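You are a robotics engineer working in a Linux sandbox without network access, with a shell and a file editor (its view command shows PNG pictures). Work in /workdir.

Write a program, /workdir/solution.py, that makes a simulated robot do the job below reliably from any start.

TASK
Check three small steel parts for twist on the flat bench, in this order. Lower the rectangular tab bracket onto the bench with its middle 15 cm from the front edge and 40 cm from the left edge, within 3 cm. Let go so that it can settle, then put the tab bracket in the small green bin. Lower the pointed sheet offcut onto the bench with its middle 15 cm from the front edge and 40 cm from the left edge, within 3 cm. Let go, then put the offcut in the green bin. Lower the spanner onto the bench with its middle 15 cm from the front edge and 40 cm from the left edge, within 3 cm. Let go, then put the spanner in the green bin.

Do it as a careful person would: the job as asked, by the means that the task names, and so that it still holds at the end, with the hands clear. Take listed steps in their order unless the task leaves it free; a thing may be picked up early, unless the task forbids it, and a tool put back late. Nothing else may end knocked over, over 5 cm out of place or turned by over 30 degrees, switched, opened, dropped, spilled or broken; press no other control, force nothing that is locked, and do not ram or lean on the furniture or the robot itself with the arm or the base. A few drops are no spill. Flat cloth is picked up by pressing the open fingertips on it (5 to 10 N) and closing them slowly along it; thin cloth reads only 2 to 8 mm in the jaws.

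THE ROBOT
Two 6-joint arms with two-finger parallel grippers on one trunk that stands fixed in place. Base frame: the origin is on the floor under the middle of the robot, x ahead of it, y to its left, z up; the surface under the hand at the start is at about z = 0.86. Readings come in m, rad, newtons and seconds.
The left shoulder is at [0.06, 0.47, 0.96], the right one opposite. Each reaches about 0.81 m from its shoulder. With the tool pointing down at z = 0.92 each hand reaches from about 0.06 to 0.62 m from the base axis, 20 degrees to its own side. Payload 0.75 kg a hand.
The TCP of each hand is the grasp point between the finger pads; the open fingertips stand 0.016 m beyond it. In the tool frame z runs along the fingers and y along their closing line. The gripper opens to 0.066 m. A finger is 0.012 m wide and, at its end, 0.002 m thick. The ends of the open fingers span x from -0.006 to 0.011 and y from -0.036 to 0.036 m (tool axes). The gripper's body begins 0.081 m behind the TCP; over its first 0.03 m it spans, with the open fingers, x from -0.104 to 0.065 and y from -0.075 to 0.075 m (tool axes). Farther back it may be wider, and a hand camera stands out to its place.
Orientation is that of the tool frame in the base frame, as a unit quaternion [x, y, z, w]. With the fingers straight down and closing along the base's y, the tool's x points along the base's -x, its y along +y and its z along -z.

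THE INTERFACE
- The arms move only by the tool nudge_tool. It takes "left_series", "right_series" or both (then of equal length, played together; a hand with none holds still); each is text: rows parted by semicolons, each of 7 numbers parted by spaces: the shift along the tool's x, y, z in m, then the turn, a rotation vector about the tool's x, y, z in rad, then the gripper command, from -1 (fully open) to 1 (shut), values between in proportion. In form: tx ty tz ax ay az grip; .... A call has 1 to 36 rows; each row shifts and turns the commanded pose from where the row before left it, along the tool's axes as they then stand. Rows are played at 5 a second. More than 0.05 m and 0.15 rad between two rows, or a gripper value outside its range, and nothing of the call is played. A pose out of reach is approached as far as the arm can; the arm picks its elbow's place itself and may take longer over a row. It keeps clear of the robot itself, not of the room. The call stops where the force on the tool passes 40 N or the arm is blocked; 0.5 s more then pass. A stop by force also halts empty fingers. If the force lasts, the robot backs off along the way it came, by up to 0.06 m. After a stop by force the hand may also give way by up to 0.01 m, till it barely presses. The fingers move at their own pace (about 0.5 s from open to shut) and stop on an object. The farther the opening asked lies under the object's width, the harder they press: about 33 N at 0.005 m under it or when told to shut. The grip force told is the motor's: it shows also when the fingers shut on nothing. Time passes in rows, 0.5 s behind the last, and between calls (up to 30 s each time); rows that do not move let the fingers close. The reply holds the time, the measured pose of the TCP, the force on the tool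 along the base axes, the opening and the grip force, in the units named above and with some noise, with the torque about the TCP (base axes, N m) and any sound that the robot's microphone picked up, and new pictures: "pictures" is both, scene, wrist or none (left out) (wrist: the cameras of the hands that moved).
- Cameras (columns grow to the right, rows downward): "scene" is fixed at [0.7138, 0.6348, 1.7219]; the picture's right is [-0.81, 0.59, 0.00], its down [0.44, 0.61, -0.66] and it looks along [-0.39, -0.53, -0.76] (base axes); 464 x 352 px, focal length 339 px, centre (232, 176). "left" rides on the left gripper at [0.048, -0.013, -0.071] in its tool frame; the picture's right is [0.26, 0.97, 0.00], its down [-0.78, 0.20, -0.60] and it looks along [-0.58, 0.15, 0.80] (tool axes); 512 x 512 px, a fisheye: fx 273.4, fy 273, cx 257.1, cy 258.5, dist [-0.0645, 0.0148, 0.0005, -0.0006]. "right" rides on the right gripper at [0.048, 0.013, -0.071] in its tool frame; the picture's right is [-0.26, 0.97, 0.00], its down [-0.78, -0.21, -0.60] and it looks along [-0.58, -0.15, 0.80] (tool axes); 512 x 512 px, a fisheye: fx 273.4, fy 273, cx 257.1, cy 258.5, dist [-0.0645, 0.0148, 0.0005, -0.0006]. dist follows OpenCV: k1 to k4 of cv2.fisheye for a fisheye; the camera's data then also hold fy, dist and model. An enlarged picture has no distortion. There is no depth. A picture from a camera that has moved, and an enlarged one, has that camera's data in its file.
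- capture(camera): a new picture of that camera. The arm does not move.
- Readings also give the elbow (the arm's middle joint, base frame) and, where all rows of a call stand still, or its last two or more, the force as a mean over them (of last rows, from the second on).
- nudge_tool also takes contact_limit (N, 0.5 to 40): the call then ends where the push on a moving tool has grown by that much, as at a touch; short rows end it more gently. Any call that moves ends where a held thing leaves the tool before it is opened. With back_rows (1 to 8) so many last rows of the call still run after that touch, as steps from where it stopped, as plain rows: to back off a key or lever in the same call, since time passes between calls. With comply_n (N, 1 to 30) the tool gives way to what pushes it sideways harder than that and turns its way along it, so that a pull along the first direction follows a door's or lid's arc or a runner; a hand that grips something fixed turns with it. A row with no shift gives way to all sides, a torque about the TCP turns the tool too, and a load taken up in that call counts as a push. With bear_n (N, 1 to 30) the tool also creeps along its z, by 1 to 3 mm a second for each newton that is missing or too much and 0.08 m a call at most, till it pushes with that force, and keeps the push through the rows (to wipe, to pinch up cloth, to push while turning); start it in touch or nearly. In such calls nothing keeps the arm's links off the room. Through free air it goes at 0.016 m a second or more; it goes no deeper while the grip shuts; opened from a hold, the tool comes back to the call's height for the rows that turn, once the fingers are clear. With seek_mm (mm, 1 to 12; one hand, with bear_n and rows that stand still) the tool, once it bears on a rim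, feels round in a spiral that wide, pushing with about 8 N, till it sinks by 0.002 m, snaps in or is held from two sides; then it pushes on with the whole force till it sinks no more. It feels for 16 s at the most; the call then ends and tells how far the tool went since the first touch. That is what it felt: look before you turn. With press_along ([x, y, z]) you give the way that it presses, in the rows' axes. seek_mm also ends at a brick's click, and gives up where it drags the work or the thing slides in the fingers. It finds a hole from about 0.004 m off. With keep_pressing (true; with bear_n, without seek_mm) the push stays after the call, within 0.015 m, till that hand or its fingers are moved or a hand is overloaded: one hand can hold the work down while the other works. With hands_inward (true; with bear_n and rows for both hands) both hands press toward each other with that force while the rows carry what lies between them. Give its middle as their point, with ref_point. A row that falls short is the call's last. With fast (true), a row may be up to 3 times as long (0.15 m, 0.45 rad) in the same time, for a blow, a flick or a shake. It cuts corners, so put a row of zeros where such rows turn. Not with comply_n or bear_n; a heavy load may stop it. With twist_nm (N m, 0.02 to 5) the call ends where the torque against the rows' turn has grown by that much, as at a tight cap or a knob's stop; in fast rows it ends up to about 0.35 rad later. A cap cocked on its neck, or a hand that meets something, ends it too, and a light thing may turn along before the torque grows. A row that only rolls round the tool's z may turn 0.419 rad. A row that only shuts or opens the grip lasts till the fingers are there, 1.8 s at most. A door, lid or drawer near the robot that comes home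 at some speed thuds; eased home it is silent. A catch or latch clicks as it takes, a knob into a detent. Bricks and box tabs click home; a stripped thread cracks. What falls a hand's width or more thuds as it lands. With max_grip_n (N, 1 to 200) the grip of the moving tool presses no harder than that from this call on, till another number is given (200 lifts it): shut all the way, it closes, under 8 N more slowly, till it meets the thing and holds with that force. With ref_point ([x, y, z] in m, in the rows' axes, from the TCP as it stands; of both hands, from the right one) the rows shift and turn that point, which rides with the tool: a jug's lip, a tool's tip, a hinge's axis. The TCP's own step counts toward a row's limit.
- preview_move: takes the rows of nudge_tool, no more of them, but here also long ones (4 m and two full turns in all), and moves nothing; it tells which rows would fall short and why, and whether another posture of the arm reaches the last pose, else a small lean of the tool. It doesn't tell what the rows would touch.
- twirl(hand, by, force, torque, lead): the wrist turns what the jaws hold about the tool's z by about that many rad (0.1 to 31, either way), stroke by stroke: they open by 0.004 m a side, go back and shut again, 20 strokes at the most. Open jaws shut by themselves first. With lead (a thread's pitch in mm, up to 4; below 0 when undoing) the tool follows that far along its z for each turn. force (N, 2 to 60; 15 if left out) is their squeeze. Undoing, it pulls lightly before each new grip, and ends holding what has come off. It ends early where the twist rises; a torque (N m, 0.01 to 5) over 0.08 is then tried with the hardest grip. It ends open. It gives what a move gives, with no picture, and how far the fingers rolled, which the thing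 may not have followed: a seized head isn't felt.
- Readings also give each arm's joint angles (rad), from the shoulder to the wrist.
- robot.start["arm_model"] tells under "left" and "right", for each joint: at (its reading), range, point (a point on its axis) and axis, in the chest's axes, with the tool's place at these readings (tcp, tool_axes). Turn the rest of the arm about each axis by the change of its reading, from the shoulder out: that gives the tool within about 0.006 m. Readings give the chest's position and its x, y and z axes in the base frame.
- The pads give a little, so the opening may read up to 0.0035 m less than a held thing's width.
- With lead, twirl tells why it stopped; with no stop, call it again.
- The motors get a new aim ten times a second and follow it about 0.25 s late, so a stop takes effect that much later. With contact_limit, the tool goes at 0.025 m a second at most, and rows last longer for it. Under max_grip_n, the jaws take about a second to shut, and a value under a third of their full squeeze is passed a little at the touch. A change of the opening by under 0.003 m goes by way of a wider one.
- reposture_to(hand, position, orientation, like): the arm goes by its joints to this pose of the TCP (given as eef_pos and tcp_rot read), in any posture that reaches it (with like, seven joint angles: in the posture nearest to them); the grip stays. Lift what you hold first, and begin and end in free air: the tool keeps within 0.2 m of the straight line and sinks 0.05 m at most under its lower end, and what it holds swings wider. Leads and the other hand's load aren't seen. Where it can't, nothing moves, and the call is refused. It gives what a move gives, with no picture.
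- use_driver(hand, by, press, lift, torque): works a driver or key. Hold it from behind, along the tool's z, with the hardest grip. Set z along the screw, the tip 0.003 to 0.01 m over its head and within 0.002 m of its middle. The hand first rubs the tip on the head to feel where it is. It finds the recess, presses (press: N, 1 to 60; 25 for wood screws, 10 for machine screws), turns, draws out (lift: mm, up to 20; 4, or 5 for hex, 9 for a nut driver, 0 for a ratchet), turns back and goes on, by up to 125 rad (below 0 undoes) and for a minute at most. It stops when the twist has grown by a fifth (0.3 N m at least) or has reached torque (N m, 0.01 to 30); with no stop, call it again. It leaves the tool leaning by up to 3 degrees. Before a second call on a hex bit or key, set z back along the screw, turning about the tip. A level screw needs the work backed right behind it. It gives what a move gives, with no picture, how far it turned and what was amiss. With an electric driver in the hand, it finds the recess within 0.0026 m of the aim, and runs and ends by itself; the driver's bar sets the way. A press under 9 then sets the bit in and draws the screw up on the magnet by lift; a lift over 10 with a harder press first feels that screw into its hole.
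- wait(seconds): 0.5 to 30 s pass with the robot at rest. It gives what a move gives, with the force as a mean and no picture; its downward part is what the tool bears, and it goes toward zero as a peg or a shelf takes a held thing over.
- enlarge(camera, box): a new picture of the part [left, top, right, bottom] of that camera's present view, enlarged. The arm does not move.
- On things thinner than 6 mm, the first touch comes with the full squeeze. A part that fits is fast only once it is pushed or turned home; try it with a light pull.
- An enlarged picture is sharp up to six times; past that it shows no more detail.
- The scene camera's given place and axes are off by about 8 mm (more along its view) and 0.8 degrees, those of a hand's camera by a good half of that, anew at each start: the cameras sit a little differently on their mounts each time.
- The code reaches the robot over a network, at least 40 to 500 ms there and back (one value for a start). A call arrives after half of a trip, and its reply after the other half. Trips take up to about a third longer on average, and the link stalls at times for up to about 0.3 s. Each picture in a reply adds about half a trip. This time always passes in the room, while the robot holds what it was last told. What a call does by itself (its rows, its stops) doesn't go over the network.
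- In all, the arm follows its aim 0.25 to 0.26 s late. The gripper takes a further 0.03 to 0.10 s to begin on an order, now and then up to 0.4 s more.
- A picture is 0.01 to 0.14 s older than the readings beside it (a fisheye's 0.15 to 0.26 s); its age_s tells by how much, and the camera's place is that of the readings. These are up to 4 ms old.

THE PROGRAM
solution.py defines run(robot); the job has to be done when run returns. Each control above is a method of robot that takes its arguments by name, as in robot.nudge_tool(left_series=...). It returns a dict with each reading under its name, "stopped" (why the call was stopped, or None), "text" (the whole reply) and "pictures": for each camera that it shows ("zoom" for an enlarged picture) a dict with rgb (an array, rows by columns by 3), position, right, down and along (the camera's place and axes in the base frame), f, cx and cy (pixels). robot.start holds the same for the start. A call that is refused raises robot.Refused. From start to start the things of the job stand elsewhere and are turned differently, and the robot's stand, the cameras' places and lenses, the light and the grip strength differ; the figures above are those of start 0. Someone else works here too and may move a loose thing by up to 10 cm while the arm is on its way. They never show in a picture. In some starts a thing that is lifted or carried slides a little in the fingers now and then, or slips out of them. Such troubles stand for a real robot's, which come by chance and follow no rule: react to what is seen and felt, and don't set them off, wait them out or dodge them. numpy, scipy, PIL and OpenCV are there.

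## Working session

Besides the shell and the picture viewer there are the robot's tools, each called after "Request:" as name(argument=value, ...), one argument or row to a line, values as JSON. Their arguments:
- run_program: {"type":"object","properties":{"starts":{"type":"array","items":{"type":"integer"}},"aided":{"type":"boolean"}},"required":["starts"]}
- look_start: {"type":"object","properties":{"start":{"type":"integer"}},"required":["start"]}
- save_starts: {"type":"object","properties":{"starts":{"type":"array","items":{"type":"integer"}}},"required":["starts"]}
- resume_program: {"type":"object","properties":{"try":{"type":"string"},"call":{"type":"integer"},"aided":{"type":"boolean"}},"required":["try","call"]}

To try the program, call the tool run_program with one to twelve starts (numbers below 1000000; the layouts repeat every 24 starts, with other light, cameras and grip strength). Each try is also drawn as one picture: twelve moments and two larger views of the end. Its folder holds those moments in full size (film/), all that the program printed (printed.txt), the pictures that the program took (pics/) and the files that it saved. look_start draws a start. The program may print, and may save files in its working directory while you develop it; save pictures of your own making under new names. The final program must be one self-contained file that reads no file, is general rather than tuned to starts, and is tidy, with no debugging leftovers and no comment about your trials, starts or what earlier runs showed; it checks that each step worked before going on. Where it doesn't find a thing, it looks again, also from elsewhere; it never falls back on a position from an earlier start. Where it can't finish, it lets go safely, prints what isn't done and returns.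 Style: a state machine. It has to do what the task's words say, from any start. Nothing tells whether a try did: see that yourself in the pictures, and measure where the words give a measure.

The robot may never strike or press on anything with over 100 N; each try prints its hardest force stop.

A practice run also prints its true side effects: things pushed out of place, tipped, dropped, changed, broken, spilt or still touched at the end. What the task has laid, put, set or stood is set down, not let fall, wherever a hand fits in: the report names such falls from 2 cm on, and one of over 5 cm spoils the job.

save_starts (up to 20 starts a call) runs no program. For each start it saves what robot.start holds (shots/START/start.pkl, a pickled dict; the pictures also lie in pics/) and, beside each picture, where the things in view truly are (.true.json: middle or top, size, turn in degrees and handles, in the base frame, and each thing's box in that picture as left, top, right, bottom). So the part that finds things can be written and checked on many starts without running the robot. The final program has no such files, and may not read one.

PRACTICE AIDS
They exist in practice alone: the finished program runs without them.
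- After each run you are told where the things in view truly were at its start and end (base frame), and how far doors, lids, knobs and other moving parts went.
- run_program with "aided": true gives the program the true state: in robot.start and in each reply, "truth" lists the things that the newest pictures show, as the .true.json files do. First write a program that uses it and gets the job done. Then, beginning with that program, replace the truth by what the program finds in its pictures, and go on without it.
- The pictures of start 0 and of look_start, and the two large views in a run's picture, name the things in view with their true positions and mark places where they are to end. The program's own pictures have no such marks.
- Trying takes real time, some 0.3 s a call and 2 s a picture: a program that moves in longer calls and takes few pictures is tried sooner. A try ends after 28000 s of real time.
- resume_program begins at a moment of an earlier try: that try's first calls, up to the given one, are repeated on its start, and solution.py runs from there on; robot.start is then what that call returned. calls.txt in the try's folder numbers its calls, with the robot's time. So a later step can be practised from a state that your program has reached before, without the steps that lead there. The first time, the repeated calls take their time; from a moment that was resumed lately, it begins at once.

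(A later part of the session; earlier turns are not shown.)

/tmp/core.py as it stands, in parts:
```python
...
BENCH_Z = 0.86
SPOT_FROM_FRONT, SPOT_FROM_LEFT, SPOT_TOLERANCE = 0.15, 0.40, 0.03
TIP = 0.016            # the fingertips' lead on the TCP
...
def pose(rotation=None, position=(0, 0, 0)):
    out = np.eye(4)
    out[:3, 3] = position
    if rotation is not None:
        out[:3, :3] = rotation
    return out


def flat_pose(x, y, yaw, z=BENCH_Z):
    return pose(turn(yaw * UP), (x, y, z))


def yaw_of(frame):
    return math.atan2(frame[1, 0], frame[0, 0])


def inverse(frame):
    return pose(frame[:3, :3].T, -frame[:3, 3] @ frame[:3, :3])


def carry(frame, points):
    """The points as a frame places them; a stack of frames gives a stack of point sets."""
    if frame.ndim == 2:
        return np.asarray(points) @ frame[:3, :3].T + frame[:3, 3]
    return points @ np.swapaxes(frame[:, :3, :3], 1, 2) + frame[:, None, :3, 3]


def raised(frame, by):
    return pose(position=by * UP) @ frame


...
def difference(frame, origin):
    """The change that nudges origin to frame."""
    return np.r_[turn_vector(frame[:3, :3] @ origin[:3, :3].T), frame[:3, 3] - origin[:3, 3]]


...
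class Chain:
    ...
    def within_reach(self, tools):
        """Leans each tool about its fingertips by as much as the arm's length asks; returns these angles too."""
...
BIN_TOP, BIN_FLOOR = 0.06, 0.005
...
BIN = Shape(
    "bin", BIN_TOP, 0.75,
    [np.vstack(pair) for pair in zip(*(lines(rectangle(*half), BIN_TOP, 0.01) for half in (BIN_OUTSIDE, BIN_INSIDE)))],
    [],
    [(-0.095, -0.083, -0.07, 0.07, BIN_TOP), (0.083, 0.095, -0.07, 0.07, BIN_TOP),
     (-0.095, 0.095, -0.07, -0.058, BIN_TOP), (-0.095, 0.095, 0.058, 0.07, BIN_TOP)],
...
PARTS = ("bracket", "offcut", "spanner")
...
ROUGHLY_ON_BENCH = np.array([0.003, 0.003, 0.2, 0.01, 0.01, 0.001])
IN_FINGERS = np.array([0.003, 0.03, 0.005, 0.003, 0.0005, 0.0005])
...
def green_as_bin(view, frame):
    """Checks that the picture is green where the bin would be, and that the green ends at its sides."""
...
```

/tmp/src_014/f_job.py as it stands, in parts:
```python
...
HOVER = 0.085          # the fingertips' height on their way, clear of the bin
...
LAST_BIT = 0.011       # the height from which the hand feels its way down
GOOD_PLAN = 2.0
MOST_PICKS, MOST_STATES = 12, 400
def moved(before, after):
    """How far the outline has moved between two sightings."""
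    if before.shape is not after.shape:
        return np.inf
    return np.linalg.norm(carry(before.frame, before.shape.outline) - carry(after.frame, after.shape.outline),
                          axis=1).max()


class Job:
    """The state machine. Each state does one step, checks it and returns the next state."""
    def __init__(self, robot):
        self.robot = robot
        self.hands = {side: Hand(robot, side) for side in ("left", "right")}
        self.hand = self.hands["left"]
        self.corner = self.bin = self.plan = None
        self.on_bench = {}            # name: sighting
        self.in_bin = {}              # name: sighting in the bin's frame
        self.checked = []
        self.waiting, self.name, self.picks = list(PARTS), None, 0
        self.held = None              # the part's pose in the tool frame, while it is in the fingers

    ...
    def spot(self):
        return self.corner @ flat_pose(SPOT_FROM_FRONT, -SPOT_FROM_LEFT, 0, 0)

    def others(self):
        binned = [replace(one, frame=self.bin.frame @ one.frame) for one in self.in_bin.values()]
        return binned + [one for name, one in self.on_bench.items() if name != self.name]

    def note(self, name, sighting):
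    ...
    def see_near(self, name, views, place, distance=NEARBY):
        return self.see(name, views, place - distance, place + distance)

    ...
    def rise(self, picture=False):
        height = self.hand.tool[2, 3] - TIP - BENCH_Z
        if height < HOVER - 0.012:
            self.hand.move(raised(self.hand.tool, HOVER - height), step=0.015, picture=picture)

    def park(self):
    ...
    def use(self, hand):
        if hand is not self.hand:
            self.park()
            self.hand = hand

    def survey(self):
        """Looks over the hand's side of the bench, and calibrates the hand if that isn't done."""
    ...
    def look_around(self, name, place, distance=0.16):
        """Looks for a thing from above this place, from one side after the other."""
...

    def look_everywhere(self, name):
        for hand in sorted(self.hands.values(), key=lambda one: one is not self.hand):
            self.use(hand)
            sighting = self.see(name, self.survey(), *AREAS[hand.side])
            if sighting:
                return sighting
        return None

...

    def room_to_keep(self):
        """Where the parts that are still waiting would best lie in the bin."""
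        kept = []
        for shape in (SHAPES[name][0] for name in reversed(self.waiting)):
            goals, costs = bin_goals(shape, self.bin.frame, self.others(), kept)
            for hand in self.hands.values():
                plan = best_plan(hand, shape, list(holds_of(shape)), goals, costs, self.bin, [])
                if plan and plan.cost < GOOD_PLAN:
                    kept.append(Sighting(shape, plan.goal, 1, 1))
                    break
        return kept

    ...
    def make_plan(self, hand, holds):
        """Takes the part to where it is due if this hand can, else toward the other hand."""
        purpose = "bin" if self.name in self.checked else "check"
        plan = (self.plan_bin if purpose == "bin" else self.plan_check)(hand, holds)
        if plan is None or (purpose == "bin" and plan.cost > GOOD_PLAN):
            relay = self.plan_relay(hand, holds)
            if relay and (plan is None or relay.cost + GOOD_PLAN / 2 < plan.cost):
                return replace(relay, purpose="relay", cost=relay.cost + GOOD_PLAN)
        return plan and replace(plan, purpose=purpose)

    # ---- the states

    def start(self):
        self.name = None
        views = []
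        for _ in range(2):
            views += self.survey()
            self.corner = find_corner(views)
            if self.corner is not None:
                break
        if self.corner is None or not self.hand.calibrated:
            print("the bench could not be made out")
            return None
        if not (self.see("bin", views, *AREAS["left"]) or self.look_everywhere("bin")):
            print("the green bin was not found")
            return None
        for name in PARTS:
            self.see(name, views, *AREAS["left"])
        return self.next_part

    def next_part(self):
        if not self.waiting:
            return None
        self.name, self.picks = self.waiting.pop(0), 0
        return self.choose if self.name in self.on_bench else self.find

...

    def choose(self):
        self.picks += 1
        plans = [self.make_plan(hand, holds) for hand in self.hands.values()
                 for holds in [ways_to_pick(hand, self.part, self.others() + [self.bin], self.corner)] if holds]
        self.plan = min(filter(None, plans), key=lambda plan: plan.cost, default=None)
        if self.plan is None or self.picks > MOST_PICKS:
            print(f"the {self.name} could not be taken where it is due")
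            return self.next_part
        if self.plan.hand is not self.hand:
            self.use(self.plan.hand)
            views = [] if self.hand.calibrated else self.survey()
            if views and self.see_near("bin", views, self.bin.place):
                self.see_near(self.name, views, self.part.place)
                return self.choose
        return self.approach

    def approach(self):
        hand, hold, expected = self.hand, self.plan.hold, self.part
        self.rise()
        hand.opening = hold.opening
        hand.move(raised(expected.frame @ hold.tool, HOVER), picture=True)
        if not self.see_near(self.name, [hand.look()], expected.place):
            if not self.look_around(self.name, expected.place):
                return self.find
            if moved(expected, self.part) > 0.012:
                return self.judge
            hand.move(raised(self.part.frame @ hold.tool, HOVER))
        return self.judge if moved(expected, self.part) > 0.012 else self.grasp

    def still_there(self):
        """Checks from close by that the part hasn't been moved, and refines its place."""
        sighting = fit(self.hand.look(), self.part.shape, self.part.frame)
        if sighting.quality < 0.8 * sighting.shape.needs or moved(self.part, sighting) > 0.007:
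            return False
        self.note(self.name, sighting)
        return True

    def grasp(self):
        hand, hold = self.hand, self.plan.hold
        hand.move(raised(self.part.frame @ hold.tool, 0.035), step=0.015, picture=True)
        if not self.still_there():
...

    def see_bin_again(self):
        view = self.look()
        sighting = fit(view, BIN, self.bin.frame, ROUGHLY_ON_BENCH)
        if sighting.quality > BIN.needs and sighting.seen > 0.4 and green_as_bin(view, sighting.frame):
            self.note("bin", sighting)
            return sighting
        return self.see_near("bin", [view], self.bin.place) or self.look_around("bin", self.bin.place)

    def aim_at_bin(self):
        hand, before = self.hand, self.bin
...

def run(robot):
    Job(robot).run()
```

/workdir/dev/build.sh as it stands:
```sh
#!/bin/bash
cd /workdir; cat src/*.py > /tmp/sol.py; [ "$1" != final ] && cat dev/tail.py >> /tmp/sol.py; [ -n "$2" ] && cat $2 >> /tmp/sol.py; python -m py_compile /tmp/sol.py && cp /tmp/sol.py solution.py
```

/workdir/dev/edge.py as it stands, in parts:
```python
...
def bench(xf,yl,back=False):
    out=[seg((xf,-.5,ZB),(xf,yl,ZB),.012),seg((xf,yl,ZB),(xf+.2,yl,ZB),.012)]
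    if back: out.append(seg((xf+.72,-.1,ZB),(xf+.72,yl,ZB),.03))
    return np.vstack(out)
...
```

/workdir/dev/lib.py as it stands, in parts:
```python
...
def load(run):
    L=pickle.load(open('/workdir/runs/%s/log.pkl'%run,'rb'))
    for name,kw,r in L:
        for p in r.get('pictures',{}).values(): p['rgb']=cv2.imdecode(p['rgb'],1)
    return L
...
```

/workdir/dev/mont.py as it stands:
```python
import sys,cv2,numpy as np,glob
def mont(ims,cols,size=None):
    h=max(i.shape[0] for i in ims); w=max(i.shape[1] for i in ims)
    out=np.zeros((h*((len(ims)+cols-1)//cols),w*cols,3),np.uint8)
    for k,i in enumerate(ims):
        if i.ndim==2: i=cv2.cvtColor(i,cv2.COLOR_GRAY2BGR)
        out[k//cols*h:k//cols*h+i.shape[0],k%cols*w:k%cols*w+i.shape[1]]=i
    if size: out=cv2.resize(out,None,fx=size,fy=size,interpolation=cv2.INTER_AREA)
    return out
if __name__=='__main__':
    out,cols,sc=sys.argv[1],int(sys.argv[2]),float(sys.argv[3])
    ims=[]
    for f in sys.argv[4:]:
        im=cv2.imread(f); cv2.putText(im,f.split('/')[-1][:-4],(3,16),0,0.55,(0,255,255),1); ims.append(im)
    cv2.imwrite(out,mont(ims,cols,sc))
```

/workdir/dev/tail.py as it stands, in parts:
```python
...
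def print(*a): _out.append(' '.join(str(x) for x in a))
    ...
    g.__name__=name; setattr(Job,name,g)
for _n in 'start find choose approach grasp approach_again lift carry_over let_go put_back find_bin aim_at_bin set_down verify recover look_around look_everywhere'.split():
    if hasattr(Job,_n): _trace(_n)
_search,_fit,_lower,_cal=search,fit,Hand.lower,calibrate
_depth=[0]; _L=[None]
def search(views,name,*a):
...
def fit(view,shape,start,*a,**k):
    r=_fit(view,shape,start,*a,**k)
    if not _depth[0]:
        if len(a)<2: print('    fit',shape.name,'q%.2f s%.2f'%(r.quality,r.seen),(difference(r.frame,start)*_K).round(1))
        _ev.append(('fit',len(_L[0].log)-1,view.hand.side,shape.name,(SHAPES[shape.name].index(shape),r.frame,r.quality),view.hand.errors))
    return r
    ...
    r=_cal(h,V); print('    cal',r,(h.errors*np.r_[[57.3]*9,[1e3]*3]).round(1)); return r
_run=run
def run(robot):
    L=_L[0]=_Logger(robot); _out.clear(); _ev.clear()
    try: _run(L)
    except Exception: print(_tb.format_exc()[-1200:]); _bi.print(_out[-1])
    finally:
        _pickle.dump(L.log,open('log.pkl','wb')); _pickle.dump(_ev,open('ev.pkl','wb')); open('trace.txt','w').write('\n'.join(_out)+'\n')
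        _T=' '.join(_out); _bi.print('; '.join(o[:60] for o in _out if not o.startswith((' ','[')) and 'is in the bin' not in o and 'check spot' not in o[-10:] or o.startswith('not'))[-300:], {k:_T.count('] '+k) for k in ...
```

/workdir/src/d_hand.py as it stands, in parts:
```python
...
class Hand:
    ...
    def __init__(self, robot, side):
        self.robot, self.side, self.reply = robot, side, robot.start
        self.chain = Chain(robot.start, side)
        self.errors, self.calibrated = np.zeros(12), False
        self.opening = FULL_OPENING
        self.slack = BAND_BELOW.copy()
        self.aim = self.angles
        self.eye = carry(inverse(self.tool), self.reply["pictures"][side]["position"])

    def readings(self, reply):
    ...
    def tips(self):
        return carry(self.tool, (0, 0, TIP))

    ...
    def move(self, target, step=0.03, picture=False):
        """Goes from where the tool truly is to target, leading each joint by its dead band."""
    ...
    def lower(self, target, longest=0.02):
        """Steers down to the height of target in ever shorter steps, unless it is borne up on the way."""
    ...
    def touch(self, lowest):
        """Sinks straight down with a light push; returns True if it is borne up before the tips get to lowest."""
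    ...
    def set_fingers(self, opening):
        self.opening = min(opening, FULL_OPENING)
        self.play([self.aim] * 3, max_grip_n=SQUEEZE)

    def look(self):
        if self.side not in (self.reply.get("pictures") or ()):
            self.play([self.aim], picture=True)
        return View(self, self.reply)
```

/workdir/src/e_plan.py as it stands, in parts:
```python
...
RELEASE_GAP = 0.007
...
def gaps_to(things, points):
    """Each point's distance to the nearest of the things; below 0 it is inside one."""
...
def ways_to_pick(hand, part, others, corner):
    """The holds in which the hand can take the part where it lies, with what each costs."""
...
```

```bash
cd /workdir && cp /tmp/src_014/e_plan.py src/e_plan.py && python - <<'E'
import re
def sub(f,a,b,n=1):
    s=open(f).read(); assert s.count(a)>=1,(f,a); open(f,'w').write(s.replace(a,b,n))
f='src/d_hand.py'
sub(f,'''        self.eye = carry(inverse(self.tool), self.reply["pictures"][side]["position"])
''','')
f='src/f_job.py'
s=open(f).read()
a=s.index('    def choose(self):'); b=s.index('def run(robot):')
s=s[:a]+'''    def choose(self):
        self.picks += 1
        plans = [self.make_plan(hand, holds) for hand in self.hands.values()
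                 for holds in [self.holds_for(hand)] if holds]
        self.plan = min(filter(None, plans), key=lambda plan: plan.cost, default=None)
        if self.plan is None or self.picks > MOST_PICKS:
            return self.give_up
        if self.plan.hand is not self.hand:
            self.use(self.plan.hand)
            views = [] if self.hand.calibrated else self.survey()
            if views and self.see_near("bin", views, self.bin.place):
                self.see_near(self.name, views, self.part.place)
                return self.choose
        return self.approach

    def approach(self):
        hand, hold, expected = self.hand, self.plan.hold, self.part
        self.rise()
        hand.opening = hold.opening
        hand.move(raised(expected.frame @ hold.tool, HOVER), picture=True)
        if not self.see_near(self.name, [hand.look()], expected.place):
            if not self.look_around(self.name, expected.place):
                return self.find
            if moved(expected, self.part) > 0.012:
                return self.judge
            hand.move(raised(self.part.frame @ hold.tool, HOVER))
        return self.judge if moved(expected, self.part) > 0.012 else self.grasp

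    def grasp(self):
        hand, hold = self.hand, self.plan.hold
        hand.move(raised(self.part.frame @ hold.tool, 0.035), step=0.015, picture=True)
        if not self.still_there():
            return self.try_again
        hand.lower(raised(self.part.frame @ hold.tool, LAST_BIT))
        if not (self.still_there() and hand.touch(BENCH_Z - 0.01) and self.still_there()):
            return self.try_again
        off = carry(inverse(hand.tool) @ self.part.frame, hold.grip.point) - carry(inverse(hold.tool), hold.grip.point)
        if np.any(np.abs(off) > (0.004, (hold.opening - hold.grip.width) / 2, 0.009)):
            return self.try_again
        hand.set_fingers(0)
        if not max(hold.grip.width - 0.005, EMPTY) < hand.width < hold.grip.width + 0.006:
            hand.set_fingers(hold.opening)
            return self.try_again
        self.held = inverse(hold.tool)
        return self.lift

    def try_again(self):
        self.failures.append(self.plan)
        self.rise()
        return self.choose

    def lift(self):
        self.hand.lift(self.hanging(self.hand.tool, self.carrying_height()), picture=True)
        return self.carry_over if self.still_held() else self.lost

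    def carry_over(self):
        self.hand.move(self.hanging(self.over_goal(0), self.carrying_height()), step=0.02, picture=True)
        if not self.still_held():
            return self.lost
        return self.aim_at_bin if self.plan.purpose == "bin" else self.aim_at_bench

    def aim_at_bench(self):
        """Makes sure that nothing has been moved to where the part is to lie."""
        view, goal = self.look(), self.plan.goal
        for name in self.waiting:
            self.see_near(name, [view], goal[:2, 3])
        if self.plan.purpose != "back" and gaps_to(self.others(), carry(goal, self.part.shape.footprint)).min() < 0.002:
            return self.plan_anew
        return self.set_down

    def aim_at_bin(self):
        hand, before = self.hand, self.bin
        if not self.see_bin_again():
            return self.put_back
        if moved(before, self.bin) > 0.012:
            return self.plan_anew
        self.plan.goal = self.bin.frame @ inverse(before.frame) @ self.plan.goal
        entry = self.over_goal(BIN_TOP - BIN_FLOOR + 0.008)
        hand.lower(entry)
        for _ in range(3):
            miss = hand.tips - carry(entry, (0, 0, TIP))
            if np.linalg.norm(miss[:2]) < 0.0018:
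                break
            hand.move(raised(entry, miss[2] - 0.0015))
        return self.set_down

    def plan_anew(self):
        self.picks += 1
        plan = self.make_plan(self.hand, [self.plan.hold])
        if plan is None or plan.cost > GOOD_PLAN or self.picks > MOST_PICKS:
            return self.put_back
        self.plan = plan
        return self.lift

    def put_back(self):
        """Takes the part back to where it lay, to begin anew."""
        self.plan = replace(self.plan, goal=self.part.frame, purpose="back")
        return self.lift

    def set_down(self):
        hand, plan = self.hand, self.plan
        hand.lower(self.over_goal(LAST_BIT), longest=0.012)
        touched = hand.touch(BENCH_Z - 0.01)
        if not self.still_held():
            return self.lost
        underside = carry(hand.tool @ self.held, self.part.shape.footprint)[:, 2] - BENCH_Z
        if plan.purpose != "back" and (not touched or underside.min() > 0.025 or underside.max() > 0.045):
            self.failures.append(plan)
            return self.put_back
        self.let_go(plan.goal)
        return self.verify

    def verify(self):
        place, purpose = self.plan.goal[:2, 3], self.plan.purpose
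        seen = self.see_near(self.name, [self.look()], place, 0.04) or self.look_around(self.name, place, 0.04)
        if not seen and purpose != "bin":
            return self.find
        if purpose == "back":
            return self.find_bin
        if purpose == "check":
            off = np.linalg.norm(self.part.place - self.spot[:2, 3])
            if off < 0.75 * SPOT_TOLERANCE:
                self.robot.wait(seconds=1.5)
                self.checked.append(self.name)
                print(f"the {self.name} lies {1000 * off:.0f} mm from the check spot")
        return self.judge

    def lost(self):
        print(f"the {self.name} slipped out of the fingers")
        self.let_go(flat_pose(*(self.hand.tool @ self.held)[:2, 3], 0))
        return self.find

    def recover(self):
        """Sorts things out after a move was cut short."""
        self.picks += 1
        if self.picks > MOST_PICKS:
            return self.give_up if self.name else None
        if self.held is not None:
            return self.lift if self.still_held() else self.lost
        if self.hand.opening == 0:
            self.hand.set_fingers(self.plan.hold.opening)
        return self.find if self.name else self.start

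    def give_up(self):
        print(f"the {self.name} could not be taken where it is due")
        self.empty_hand()
        return self.next_part

    def finish(self):
        for step in (self.empty_hand, self.park):
            try:
                step()
            except (Stopped, self.robot.Refused) as trouble:
                print(f"a move was cut short: {trouble}")
        for name in PARTS:
            if name not in self.checked:
                print(f"not done: the {name} was not laid on the check spot")
            if name not in self.in_bin:
                print(f"not done: the {name} is not in the bin")


'''+s[b:]
s=s.replace('''    # ---- the states
''','''    # ---- holding

    def still_there(self):
        """Refines the part's place from close by, unless the fingers hide it; returns False if it has moved."""
        view, before = self.hand.look(), self.part
        sighting = fit(view, before.shape, before.frame)
        if sighting.quality > 0.8 * before.shape.needs:
            self.note(self.name, sighting)
        elif not self.see_near(self.name, [view], before.place):
            return sighting.seen < 0.75
        return moved(before, self.part) < 0.007

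    def still_held(self):
        """Measures how the part sits in the fingers; returns False if it is no longer there."""
        view, shape = self.hand.look(), self.part.shape
        sighting = fit(view, shape, view.tool @ self.held, IN_FINGERS, view.tool @ pose(position=(0, 0, TIP)))
        if sighting.quality > 0.8 * shape.needs and sighting.seen > 0.6:
            self.held = inverse(view.tool) @ sighting.frame
        return self.hand.width > EMPTY

    def hanging(self, tool, height):
        """The tool's pose, moved up or down until the held part's lowest point is at this height over the bench."""
        for _ in range(3):
            leaning = self.hand.chain.within_reach(tool[None])[0][0]
            tool = raised(tool, BENCH_Z + height - carry(leaning @ self.held, self.part.shape.outline)[:, 2].min())
        return tool

    def over_goal(self, height):
        """The tool's pose with the held part at this height over its goal."""
        goal, tool = self.plan.goal, self.plan.goal @ self.plan.hold.tool
        part = tool @ self.held
        tool = goal @ inverse(flat_pose(*part[:2, 3], yaw_of(part))) @ tool
        return self.hanging(tool, goal[2, 3] - BENCH_Z + height)

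    def carrying_height(self):
        way = np.linspace(self.hand.tips[:2], self.plan.goal[:2, 3], 10)
        return HOVER if np.linalg.norm(way - self.bin.place, axis=1).min() < 0.21 else 0.04

    def let_go(self, frame):
        """Opens the fingers a little and lifts them off the part, which is taken to lie at frame."""
        self.held = None
        self.note(self.name, replace(self.part, frame=frame))
        self.hand.set_fingers(self.plan.hold.grip.width + (RELEASE_GAP if self.plan.purpose == "bin" else 0.012))
        self.rise(picture=True)

    def empty_hand(self):
        """Sets whatever is held down right where it is."""
        if self.held is not None:
            self.hand.touch(BENCH_Z - 0.01)
            self.let_go(self.hand.tool @ self.held)

    # ---- the states
''')
s=s.replace('''    def room_to_keep(self):''','''    def holds_for(self, hand):
        """The ways in which this hand can take the part; those like one that has failed cost more."""
        holds = ways_to_pick(hand, self.part, self.others() + [self.bin], self.corner)
        for hold, plan in itertools.product(holds, self.failures):
            if plan.hand is hand and plan.hold.grip is hold.grip:
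                hold.cost += 0.4 * (np.linalg.norm(difference(hold.tool, plan.hold.tool)[:3]) < 0.15)
        return holds

    def room_to_keep(self):''')
s=s.replace('''    def look_everywhere(self, name):''','''    def see_bin_again(self):
        view = self.look()
        sighting = fit(view, BIN, self.bin.frame, ROUGHLY_ON_BENCH)
        if sighting.quality > BIN.needs and sighting.seen > 0.4 and green_as_bin(view, sighting.frame):
            self.note("bin", sighting)
            return sighting
        return self.see_near("bin", [view], self.bin.place) or self.look_around("bin", self.bin.place)

    def look_everywhere(self, name):''')
s=s.replace('''        height = self.hand.tool[2, 3] - TIP - BENCH_Z
        if height < HOVER - 0.012:
            self.hand.move(raised(self.hand.tool, HOVER - height), step=0.015, picture=picture)
''','''        self.hand.lift(raised(self.hand.tool, BENCH_Z + HOVER - self.hand.tips[2]), picture)
''')
s=s.replace('''        self.waiting, self.name, self.picks = list(PARTS), None, 0
''','''        self.waiting, self.name = list(PARTS), None
        self.picks, self.failures = 0, []
''')
s=s.replace('''        self.name, self.picks = self.waiting.pop(0), 0
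''','''        self.name, self.picks, self.failures = self.waiting.pop(0), 0, []
''')
s=s.replace('''        self.name = None
        views = []''','''        views = []''')
s=s.replace('''GOOD_PLAN = 2.0''','''EMPTY = 0.0006         # fingers that read less than this hold nothing
GOOD_PLAN = 2.0''')
open(f,'w').write(s)
f='dev/tail.py'
sub(f,"approach_again lift carry_over let_go put_back","try_again lift carry_over lost put_back plan_anew give_up")
sub(f,"'grasp approach_again let_go put_back recover find look_around'","'grasp try_again lost put_back plan_anew recover find look_around'")
sub(f,'''_run=run
''','''_sh=Job.still_held
def _shw(job):
    r=_sh(job); e=_lastfit[0]; tips=pose(position=(0,0,TIP))
    print('    in hand q%.2f s%.2f'%(e.quality,e.seen),job.hand.width,job.hand.reply[job.hand.side+'_grip_force'],(difference(inverse(tips)@job.held@job.plan.hold.tool@tips,np.eye(4))*_K).round(1),'h %.0f'%(1e3*(job.hand.tips[2]-BENCH_Z))); return r
Job.still_held=_shw
_run=run
''')
sub(f,"    if not _depth[0]:\n","    if not _depth[0]:\n        _lastfit[0]=r\n")
sub(f,"_depth=[0];","_depth=[0]; _lastfit=[None];")
E
dev/build.sh && cd dev && python - <<'E'
from lib import *
# readings of the width when shut on nothing, from earlier runs
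import collections
W=[]
for run in sorted(glob.glob('/workdir/runs/0*/log.pkl')):
    L=pickle.load(open(run,'rb'))
    for n,kw,r in L:
        for side in ('left','right'):
            if r[side+'_gripper_width']<0.0025: W.append(round(r[side+'_gripper_width'],4))
print(sorted(collections.Counter(W).items()))
E
```

```text
Traceback (most recent call last):
  File "<stdin>", line 7, in <module>
ValueError: not enough values to unpack (expected 3, got 2)
```

```bash
cd /workdir/dev && python - <<'E'
from lib import *
import collections
W=[]
for run in sorted(glob.glob('/workdir/runs/0*/log.pkl')):
    L=pickle.load(open(run,'rb'))
    for e in L:
        r=e[-1]
        if not isinstance(r,dict): continue
        for side in ('left','right'):
            if r.get(side+'_gripper_width',1)<0.0025: W.append(round(r[side+'_gripper_width'],4))
print(sorted(collections.Counter(W).items()))
E
```

```text
[(0.0, 52), (0.0012, 135), (0.0013, 253), (0.0014, 191), (0.0015, 385), (0.0016, 84), (0.0017, 42), (0.0018, 2), (0.0022, 13)]
```

Request:
run_program(
  starts=[4,16,18,19,20,21,22,23,41,30,34,25],
  aided=true,
)

```text
start 4: the program ran to its end; ended at 434 s after 224 calls; force stops 0; side effects: none; picture: runs/015_start4/film.png
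truly, at the start (base frame, m): steel tab bracket middle [0.343, 0.25, 0.871], turned -90.0 degrees; steel work bench middle [0.65, -0.6, 0.43], turned -90.0 degrees; small green bin middle [0.391, -0.095, 0.89], turned 71.0 degrees; steel offcut middle [0.355, 0.148, 0.866], turned -90.0 degrees; spanner middle [0.467, 0.387, 0.864], turned -90.0 degrees
truly, at the end (base frame, m): steel tab bracket middle [0.404, -0.09, 0.876], turned 160.0 degrees; steel work bench middle [0.65, -0.6, 0.43], turned -90.0 degrees; small green bin middle [0.387, -0.099, 0.89], turned 71.0 degrees; steel offcut middle [0.373, -0.148, 0.871], turned -168.0 degrees; spanner middle [0.389, -0.099, 0.87], turned -140.0 degrees; part sensor plunger middle [0.628, -0.55, 0.905], slid to -0.0 (shut 0.0, open 0.006)
truly, parts that move: part sensor plunger slides from 0 (shut) to 6 (open) mm: -0 at the start, -0 to -0 on the way, -0 at the end
 {'grasp': 7, 'plan_anew': 2, 'look_around': 1}

start 16: the program ran to its end; ended at 338 s after 175 calls; force stops 0; side effects: none; picture: runs/015_start16/film.png
truly, at the start (base frame, m): steel tab bracket middle [0.356, 0.394, 0.871], turned -90.0 degrees; steel work bench middle [0.65, -0.55, 0.43], turned -90.0 degrees; small green bin middle [0.418, -0.042, 0.89], turned 144.0 degrees; steel offcut middle [0.443, 0.143, 0.866], turned -90.0 degrees; spanner middle [0.507, 0.51, 0.864], turned -90.0 degrees
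truly, at the end (base frame, m): steel tab bracket middle [0.414, -0.054, 0.876], turned 158.0 degrees; steel work bench middle [0.65, -0.55, 0.43], turned -90.0 degrees; small green bin middle [0.419, -0.041, 0.89], turned 144.0 degrees; steel offcut middle [0.455, -0.076, 0.873], turned -107.0 degrees; spanner middle [0.419, -0.039, 0.871], turned -66.0 degrees
truly, parts that move: part sensor plunger slides from 0 (shut) to 6 (open) mm: -0 at the start, -0 to -0 on the way, -0 at the end
 {'grasp': 6}

start 18: the program ran to its end; ended at 415 s after 191 calls; force stops 0; side effects: none; picture: runs/015_start18/film.png
truly, at the start (base frame, m): steel tab bracket middle [0.312, 0.322, 0.871], turned -90.0 degrees; steel work bench middle [0.6, -0.6, 0.43], turned -90.0 degrees; small green bin middle [0.318, -0.138, 0.89], turned 114.0 degrees; steel offcut middle [0.397, 0.105, 0.866], turned -90.0 degrees; spanner middle [0.482, 0.38, 0.864], turned -90.0 degrees
truly, at the end (base frame, m): steel tab bracket middle [0.315, -0.098, 0.876], turned -156.0 degrees; steel work bench middle [0.6, -0.6, 0.43], turned -90.0 degrees; small green bin middle [0.319, -0.136, 0.89], turned 115.0 degrees; steel offcut middle [0.337, -0.181, 0.871], turned -127.0 degrees; spanner middle [0.318, -0.137, 0.871], turned 85.0 degrees
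truly, parts that move: part sensor plunger slides from 0 (shut) to 6 (open) mm: -0 at the start, -0 to -0 on the way, -0 at the end
 {'grasp': 6, 'look_around': 1}

start 19: the program ran to its end; ended at 406 s after 196 calls; force stops 0; side effects: none; picture: runs/015_start19/film.png
truly, at the start (base frame, m): steel tab bracket middle [0.319, 0.299, 0.871], turned -90.0 degrees; steel work bench middle [0.65, -0.6, 0.43], turned -90.0 degrees; small green bin middle [0.388, -0.024, 0.89], turned 71.0 degrees; steel offcut middle [0.361, 0.211, 0.866], turned -90.0 degrees; spanner middle [0.451, 0.362, 0.864], turned -90.0 degrees
truly, at the end (base frame, m): steel tab bracket middle [0.39, -0.045, 0.876], turned 166.0 degrees; steel work bench middle [0.65, -0.6, 0.43], turned -90.0 degrees; small green bin middle [0.388, -0.025, 0.89], turned 71.0 degrees; steel offcut middle [0.42, -0.033, 0.873], turned -107.0 degrees; spanner middle [0.387, -0.023, 0.872], turned -78.0 degrees
truly, parts that move: part sensor plunger slides from 0 (shut) to 6 (open) mm: -0 at the start, -0 to -0 on the way, -0 at the end
 {'grasp': 6, 'find': 1, 'look_around': 4}

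start 20: the program ran to its end; ended at 394 s after 189 calls; force stops 0; side effects: none; picture: runs/015_start20/film.png
truly, at the start (base frame, m): steel tab bracket middle [0.434, 0.293, 0.871], turned -90.0 degrees; steel work bench middle [0.65, -0.6, 0.43], turned -90.0 degrees; small green bin middle [0.419, -0.064, 0.89], turned 84.0 degrees; steel offcut middle [0.467, 0.122, 0.866], turned -90.0 degrees; spanner middle [0.377, 0.523, 0.864], turned -90.0 degrees; steel cross member middle [0.714, 0.51, 0.879], turned -2.0 degrees
truly, at the end (base frame, m): steel tab bracket middle [0.432, -0.043, 0.876], turned -5.0 degrees; steel work bench middle [0.65, -0.6, 0.43], turned -90.0 degrees; small green bin middle [0.417, -0.059, 0.89], turned 85.0 degrees; steel offcut middle [0.426, -0.107, 0.871], turned -140.0 degrees; spanner middle [0.417, -0.058, 0.873], turned -64.0 degrees
truly, parts that move: part sensor plunger slides from 0 (shut) to 6 (open) mm: -0 at the start, -0 to -0 on the way, -0 at the end
 {'grasp': 7, 'try_again': 1, 'look_around': 2}

start 21: the program ran to its end; ended at 501 s after 200 calls; force stops 0; side effects: none; picture: runs/015_start21/film.png
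truly, at the start (base frame, m): steel tab bracket middle [0.383, 0.362, 0.871], turned -90.0 degrees; steel work bench middle [0.6, -0.6, 0.43], turned -90.0 degrees; small green bin middle [0.35, -0.035, 0.89], turned -109.0 degrees; steel offcut middle [0.303, 0.196, 0.866], turned -90.0 degrees; spanner middle [0.337, 0.526, 0.864], turned -90.0 degrees
truly, at the end (base frame, m): steel tab bracket middle [0.355, -0.058, 0.876], turned 165.0 degrees; steel work bench middle [0.6, -0.6, 0.43], turned -90.0 degrees; small green bin middle [0.351, -0.036, 0.89], turned -108.0 degrees; steel offcut middle [0.382, -0.045, 0.873], turned -106.0 degrees; spanner middle [0.352, -0.038, 0.873], turned 103.0 degrees; steel cross member middle [0.646, 0.51, 0.879], turned -2.0 degrees
truly, parts that move: part sensor plunger slides from 0 (shut) to 6 (open) mm: -0 at the start, -0 to -0 on the way, -0 at the end
 {'grasp': 6, 'find': 1, 'look_around': 5}

start 22: the program ran to its end; ended at 324 s after 184 calls; force stops 0; side effects: none; picture: runs/015_start22/film.png
truly, at the start (base frame, m): steel tab bracket middle [0.316, 0.38, 0.871], turned -90.0 degrees; steel work bench middle [0.65, -0.6, 0.43], turned -90.0 degrees; small green bin middle [0.38, -0.073, 0.89], turned -8.0 degrees; steel offcut middle [0.35, 0.116, 0.866], turned -90.0 degrees; spanner middle [0.387, 0.473, 0.864], turned -90.0 degrees; steel cross member middle [0.693, 0.51, 0.879], turned -2.0 degrees
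truly, at the end (base frame, m): steel tab bracket middle [0.362, -0.068, 0.876], turned -98.0 degrees; steel work bench middle [0.65, -0.6, 0.43], turned -90.0 degrees; small green bin middle [0.379, -0.073, 0.89], turned -8.0 degrees; steel offcut middle [0.371, -0.066, 0.874], turned -20.0 degrees; spanner middle [0.378, -0.072, 0.872], turned -38.0 degrees
truly, parts that move: part sensor plunger slides from 0 (shut) to 6 (open) mm: -0 at the start, -0 to -0 on the way, -0 at the end
 {'grasp': 6}

start 23: the program ran to its end; ended at 536 s after 271 calls; force stops 0; side effects: none; picture: runs/015_start23/film.png
truly, at the start (base frame, m): steel tab bracket middle [0.258, 0.394, 0.871], turned -90.0 degrees; steel work bench middle [0.6, -0.6, 0.43], turned -90.0 degrees; small green bin middle [0.404, -0.134, 0.89], turned 110.0 degrees; steel offcut middle [0.276, 0.22, 0.866], turned -90.0 degrees; spanner middle [0.51, 0.428, 0.864], turned -90.0 degrees; steel cross member middle [0.7, 0.486, 0.879], turned -2.0 degrees
truly, at the end (base frame, m): steel tab bracket middle [0.384, -0.171, 0.876], turned 116.0 degrees; steel work bench middle [0.6, -0.6, 0.43], turned -90.0 degrees; small green bin middle [0.403, -0.134, 0.89], turned 110.0 degrees; steel offcut middle [0.409, -0.118, 0.871], turned 4.0 degrees; spanner middle [0.404, -0.133, 0.87], turned -101.0 degrees; part sensor plunger middle [0.578, -0.55, 0.905], slid to -0.0 (shut 0.0, open 0.006)
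truly, parts that move: part sensor plunger slides from 0 (shut) to 6 (open) mm: -0 at the start, -0 to -0 on the way, -0 at the end; red jig clamp arm turns from -3 (shut) to 91 (open) degrees: 88 at the start, 88 to 88 on the way, 88 at the end
 {'grasp': 8, 'find': 1, 'look_around': 5}

start 41: the program ran to its end; ended at 502 s after 228 calls; force stops 0; side effects: none; picture: runs/015_start41/film.png
truly, at the start (base frame, m): steel tab bracket middle [0.353, 0.371, 0.871], turned -90.0 degrees; steel work bench middle [0.65, -0.6, 0.43], turned -90.0 degrees; small green bin middle [0.485, -0.074, 0.89], turned -88.0 degrees; steel offcut middle [0.343, 0.178, 0.866], turned -90.0 degrees; spanner middle [0.501, 0.385, 0.864], turned -90.0 degrees
truly, at the end (base frame, m): steel tab bracket middle [0.482, 0.001, 0.876], turned -87.0 degrees; steel work bench middle [0.65, -0.6, 0.43], turned -90.0 degrees; small green bin middle [0.495, 0.015, 0.89], turned -87.0 degrees; steel offcut middle [0.531, 0.017, 0.871], turned -90.0 degrees; spanner middle [0.494, 0.016, 0.873], turned -56.0 degrees
truly, parts that move: part sensor plunger slides from 0 (shut) to 6 (open) mm: -0 at the start, -0 to -0 on the way, -0 at the end
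 {'grasp': 7, 'plan_anew': 1, 'look_around': 2}

start 30: the program ran to its end; ended at 366 s after 195 calls; force stops 0; side effects: none; picture: runs/015_start30/film.png
truly, at the start (base frame, m): steel tab bracket middle [0.279, 0.402, 0.871], turned -90.0 degrees; steel work bench middle [0.6, -0.55, 0.43], turned -90.0 degrees; small green bin middle [0.364, 0.009, 0.89], turned -67.0 degrees; steel offcut middle [0.274, 0.256, 0.866], turned -90.0 degrees; spanner middle [0.391, 0.407, 0.864], turned -90.0 degrees; steel cross member middle [0.672, 0.56, 0.879], turned -2.0 degrees
truly, at the end (base frame, m): steel tab bracket middle [0.385, 0.049, 0.876], turned -63.0 degrees; steel work bench middle [0.6, -0.55, 0.43], turned -90.0 degrees; small green bin middle [0.366, 0.012, 0.89], turned -67.0 degrees; steel offcut middle [0.32, 0.032, 0.871], turned 113.0 degrees; spanner middle [0.367, 0.013, 0.871], turned -97.0 degrees
a move was cut short: stopped in row 7 (left hand): the held; the spanner slipped out of the fingers {'grasp': 7, 'lost': 1, 'recover': 1, 'find': 1, 'look_around': 1}

start 34: the program ran to its end; ended at 374 s after 184 calls; force stops 0; side effects: none; picture: runs/015_start34/film.png
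truly, at the start (base frame, m): steel tab bracket middle [0.295, 0.26, 0.871], turned -90.0 degrees; steel work bench middle [0.6, -0.6, 0.43], turned -90.0 degrees; small green bin middle [0.345, -0.114, 0.89], turned 117.0 degrees; steel offcut middle [0.374, 0.071, 0.866], turned -90.0 degrees; spanner middle [0.302, 0.5, 0.864], turned -90.0 degrees
truly, at the end (base frame, m): steel tab bracket middle [0.339, -0.082, 0.876], turned -153.0 degrees; steel work bench middle [0.6, -0.6, 0.43], turned -90.0 degrees; small green bin middle [0.346, -0.117, 0.89], turned 118.0 degrees; steel offcut middle [0.366, -0.164, 0.871], turned -125.0 degrees; spanner middle [0.346, -0.118, 0.871], turned 87.0 degrees
truly, parts that move: part sensor plunger slides from 0 (shut) to 6 (open) mm: -0 at the start, -0 to -0 on the way, -0 at the end
 {'grasp': 6}

start 25: the program ran to its end; ended at 442 s after 188 calls; force stops 0; side effects: none; picture: runs/015_start25/film.png
truly, at the start (base frame, m): steel tab bracket middle [0.337, 0.334, 0.871], turned -90.0 degrees; steel work bench middle [0.65, -0.6, 0.43], turned -90.0 degrees; small green bin middle [0.417, -0.07, 0.89], turned -86.0 degrees; steel offcut middle [0.348, 0.11, 0.866], turned -90.0 degrees; spanner middle [0.303, 0.484, 0.864], turned -90.0 degrees; steel cross member middle [0.698, 0.51, 0.879], turned -2.0 degrees
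truly, at the end (base frame, m): steel tab bracket middle [0.438, -0.061, 0.876], turned 95.0 degrees; steel work bench middle [0.65, -0.6, 0.43], turned -90.0 degrees; small green bin middle [0.419, -0.071, 0.89], turned -86.0 degrees; steel offcut middle [0.433, -0.074, 0.873], turned -20.0 degrees; spanner middle [0.421, -0.073, 0.873], turned 124.0 degrees
truly, parts that move: part sensor plunger slides from 0 (shut) to 6 (open) mm: -0 at the start, -0 to -0 on the way, -0 at the end
 {'grasp': 6, 'look_around': 3}
```

```bash
cd /workdir/runs && grep -B14 -A26 'cut short' 015_start30/trace.txt | cut -c1-210; for r in 4 19 20 21 23 25 18; do echo "== $r"; grep -B3 -A3 -E '\] (look_around|plan_anew|try_again)' 015_start$r/trace.txt | grep -v '^--' | cut -c1-110 | head -32; done
```

```text
    search spanner 1 [0.4214 0.337 ] -88 q0.75 s1.00 0
[118] choose spanner l
    plan left check cost 0.02 grip (0.004, 0, 0.003) lean 0 open 0.036 goal [0.388 0.251] -91 cpu 0.1
[118] approach spanner l
    search spanner 1 [0.4224 0.3345] -88 q0.66 s1.00 0
[119] grasp spanner l
    fit spanner q0.63 s1.00 [ 0.   0.  -0.2 -0.6  0.9 -0. ]
    lower None 3 calls [ 0.4 -0.  -0.4 -1.4  0.3 -0.3] F [3.5, -0.9, 6.6]
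    fit spanner q0.76 s1.00 [0.  0.  0.1 0.5 0.2 0. ]
    touch True 4 calls [-0.1 -0.2  0.2  0.3 -0.1 -7.7] tip 1.8 F [2.1, -0.5, 7.8]
    fit spanner q0.70 s1.00 [ 0.   0.  -0.1  0.2 -0.8 -0. ]
[130] lift spanner l
    in hand q0.83 s1.00 0.0126 30.3 [ 0.   1.4 -0.7 -1.4  1.6  0.4] h 41
[132] carry_over spanner l
a move was cut short: stopped in row 7 (left hand): the held thing left the tool; the commanded pose is now the measured one
[133] recover spanner l
    in hand q0.29 s0.67 0.0 23.1 [ 0.   1.4 -0.7 -1.4  1.6  0.4] h 44
[133] lost spanner l
the spanner slipped out of the fingers
[135] find spanner l
[135] look_around spanner l
    search spanner 1 [0.4068 0.2886] -89 q0.72 s1.00 0
[136] choose spanner l
    plan left check cost 0.01 grip (0.004, 0, 0.003) lean 0 open 0.036 goal [0.388 0.251] -91 cpu 0.2
[136] approach spanner l
    search spanner 1 [0.4072 0.2884] -89 q0.69 s1.00 0
[137] grasp spanner l
    fit spanner q0.70 s1.00 [ 0.   0.  -0.3  0.1  0.2 -0. ]
    lower None 3 calls [ 0.1  0.1  0.4 -0.   0.3 -0.7] F [3.6, -0.5, 6.5]
    fit spanner q0.73 s1.00 [ 0.   0.   0.1  0.   0.2 -0. ]
    touch True 4 calls [ 0.  -0.2 -0.1  0.7 -0.2 -8.1] tip 1.6 F [0.2, 0.5, 10.0]
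    fit spanner q0.79 s1.00 [ 0.   0.  -0.1  0.3 -0.  -0. ]
[148] lift spanner l
    in hand q0.68 s1.00 0.0126 30.1 [ 0.   0.9 -0.1 -1.1  1.3  0.8] h 40
[150] carry_over spanner l
    in hand q0.66 s1.00 0.0126 30.4 [ 0.1  0.5 -0.3 -2.4  1.8  1.8] h 42
[151] set_down spanner l
    lower None 4 calls [ 0.2  0.6  0.  -1.2  1.4 -2.5] F [-6.5, 3.2, 3.4]
    touch True 4 calls [-0.2 -0.4  0.3  2.3 -1.2 -9.2] tip 1.7 F [2.9, -2.6, 8.2]
    in hand q0.61 s0.83 0.0126 30.0 [ 0.1  1.6 -0.2 -3.9  2.3  2.2] h 2
[163] verify spanner l
== 4
[78] carry_over offcut l
    in hand q1.00 s0.67 0.0013 30.1 [-0.   0.5 -0.3 -1.6  0.7  0.5] h 44
    search spanner 1 [0.4639 0.3236] 80 q0.50 s0.67 0
[79] plan_anew offcut l
[79] lift offcut l
    in hand q1.00 s0.67 0.0013 30.1 [-0.   0.4 -0.4 -1.6  0.7  0.5] h 44
[79] carry_over offcut l
    in hand q1.00 s0.67 0.0013 29.5 [-0.   0.5 -0.4 -0.1  1.   0.7] h 41
    search spanner 1 [0.4483 0.2854] 69 q0.52 s0.67 0
[80] plan_anew offcut l
[80] lift offcut l
    in hand q1.00 s0.67 0.0013 29.5 [-0.   0.4 -0.4 -0.1  1.   0.8] h 41
[80] carry_over offcut l
[107] aim_at_bin offcut l
    fit bin q0.96 s0.25 [-0.  -0.  -0.   0.7  0.   0.3]
    search bin 1 None
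[107] look_around offcut l
    search bin 1 None
    search bin 2 None
    search bin 3 [ 0.4035 -0.0895] 71 q0.97 s0.75 0
== 19
    in hand q1.00 s0.67 0.0013 31.0 [ 0.1 -4.6  0.2 -0.8  0.1 -1. ] h 8
[120] verify offcut l
    search offcut 1 None
[120] look_around offcut l
    search offcut 1 [ 0.424  -0.0345] -109 q0.76 s1.00 0
the offcut is in the bin
[121] choose spanner l
    plan left check cost 3.51 grip (0.004, 0, 0.003) lean 7 open 0.036 goal [0.444 0.209] -15 cpu 0.1
[121] approach spanner l
    search spanner 1 None
[122] look_around spanner l
    search spanner 1 None
    search spanner 2 None
    search spanner 3 None
[125] find spanner l
[125] look_around spanner l
    search spanner 1 None
    search spanner 2 None
    search spanner 3 None
    in hand q0.53 s0.33 0.0125 30.9 [ 0.  -0.2  0.2  1.5  2.1  0.4] h 10
[193] verify spanner l
    search spanner 1 None
[193] look_around spanner l
    search spanner 1 None
    search spanner 2 [ 0.389  -0.0229] -78 q0.57 s1.00 0
the spanner is in the bin
== 20
    in hand q0.70 s1.00 0.0311 33.2 [-0.1 -1.5  0.1 -0.2  0.5 -1.5] h 4
[66] verify bracket l
    search bracket 1 None
[66] look_around bracket l
    search bracket 1 [ 0.4395 -0.0317] -5 q0.89 s1.00 0
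the bracket is in the bin
[67] choose offcut l
[127] grasp spanner l
    fit spanner q0.11 s1.00 [-0.   0.   0.6  1.4 -2.2 -0. ]
    search spanner 1 [0.3432 0.4831] -92 q0.51 s0.83 0
[128] try_again spanner l
[129] choose spanner l
    plan left check cost 0.09 grip (0.004, 0, 0.003) lean 0 open 0.036 goal [0.441 0.224] -134 cpu 0.1
[129] approach spanner l
    in hand q0.77 s0.67 0.0126 33.0 [ 0.1 -1.7  0.6  1.3  2.3  0.1] h 10
[186] verify spanner l
    search spanner 1 None
[186] look_around spanner l
    search spanner 1 None
    search spanner 2 [ 0.4243 -0.0454] -62 q0.61 s0.67 0
the spanner is in the bin
== 21
    in hand q0.98 s0.60 0.0014 32.7 [ 0.  0.  0. -0.  0. -0.] h 9
[65] verify bracket l
    search bracket 1 None
[65] look_around bracket l
    search bracket 1 [ 0.3585 -0.0571] 161 q0.80 s1.00 0
the bracket is in the bin
[66] choose offcut l
    in hand q0.94 s0.67 0.0014 33.3 [ 0.1 -1.5  0.1  0.9 -0.7 -1. ] h 8
[124] verify offcut l
    search offcut 1 None
[124] look_around offcut l
    search offcut 1 None
    search offcut 2 [ 0.3847 -0.0457] -107 q0.83 s1.00 0
the offcut is in the bin
    plan left check cost 1.95 grip (0.004, 0, 0.003) lean 26 open 0.020 goal [0.392 0.21 ] -29 cpu 0.1
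[126] approach spanner l
    search spanner 1 None
[127] look_around spanner l
    search spanner 1 None
    search spanner 2 None
    search spanner 3 None
[130] find spanner l
[130] look_around spanner l
    search spanner 1 None
    search spanner 2 None
    search spanner 3 None
    in hand q0.78 s0.50 0.0127 32.8 [ 0.  -0.5  0.3  0.7  0.5  0.4] h 9
[198] verify spanner l
    search spanner 1 None
[198] look_around spanner l
    search spanner 1 [ 0.3551 -0.037 ] 103 q0.71 s0.67 0
the spanner is in the bin
== 23
    plan left check cost 1.00 grip (0.004, 0, 0.003) lean 0 open 0.036 goal [0.388 0.208] 90 cpu 0.5
[156] approach spanner l
    search spanner 1 None
[157] look_around spanner l
    search spanner 1 [0.2141 0.0279] 91 q0.49 s0.67 0
[158] choose spanner l
    plan left check cost 1.00 grip (0.004, 0, 0.003) lean 0 open 0.036 goal [0.388 0.208] 90 cpu 0.4
[158] approach spanner l
    search spanner 1 None
[159] look_around spanner l
    search spanner 1 [0.2228 0.1266] 89 q0.49 s0.83 0
[160] choose spanner l
    plan left check cost 1.00 grip (0.004, 0, 0.003) lean 0 open 0.036 goal [0.388 0.208] 90 cpu 0.5
[160] approach spanner l
    search spanner 1 None
[161] look_around spanner l
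    search spanner 1 None
    search spanner 2 None
    search spanner 3 None
[164] find spanner l
[164] look_around spanner l
    search spanner 1 None
    search spanner 2 None
    search spanner 3 None
[247] aim_at_bin spanner r
    fit bin q0.69 s0.50 [-0.  -0.   0.6  0.1  3.7  0.9]
    search bin 1 None
[247] look_around spanner r
    search bin 1 [ 0.3956 -0.1294] -70 q0.99 s0.75 0
    lower None 5 calls [ 0.   0.1 -0.1 -0.8 -1.6  1.8] F [2.5, 2.2, 6.8]
[255] set_down spanner r
== 25
    in hand q0.75 s0.80 0.0013 33.0 [-0.2 -1.  -0.2  2.   1.3 -1.2] h 6
[67] verify bracket l
    search bracket 1 None
[67] look_around bracket l
    search bracket 1 [ 0.4344 -0.065 ] 93 q0.94 s1.00 0
the bracket is in the bin
[68] choose offcut l
    in hand q0.89 s1.00 0.0013 32.8 [ 0.5 -3.8 -0.4  3.2 -0.4 -3.4] h 5
[126] verify offcut l
    search offcut 1 None
[126] look_around offcut l
    search offcut 1 [ 0.4327 -0.0828] -21 q0.76 s1.00 0
the offcut is in the bin
[127] choose spanner l
    in hand q0.67 s0.50 0.013 32.7 [ 0.   0.3 -0.1 -1.8  0.1  0.6] h 12
[186] verify spanner l
    search spanner 1 None
[186] look_around spanner l
    search spanner 1 [ 0.4211 -0.0805] 123 q0.54 s0.67 0
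the spanner is in the bin
== 18
    in hand q0.46 s0.67 0.0014 29.4 [ 0.1 -7.9  0.1 -1.6  0.  -0.7] h 9
[123] verify offcut l
    search offcut 1 None
[123] look_around offcut l
    search offcut 1 [ 0.3369 -0.1831] -128 q0.88 s0.67 0
the offcut is in the bin
[124] choose spanner l
```

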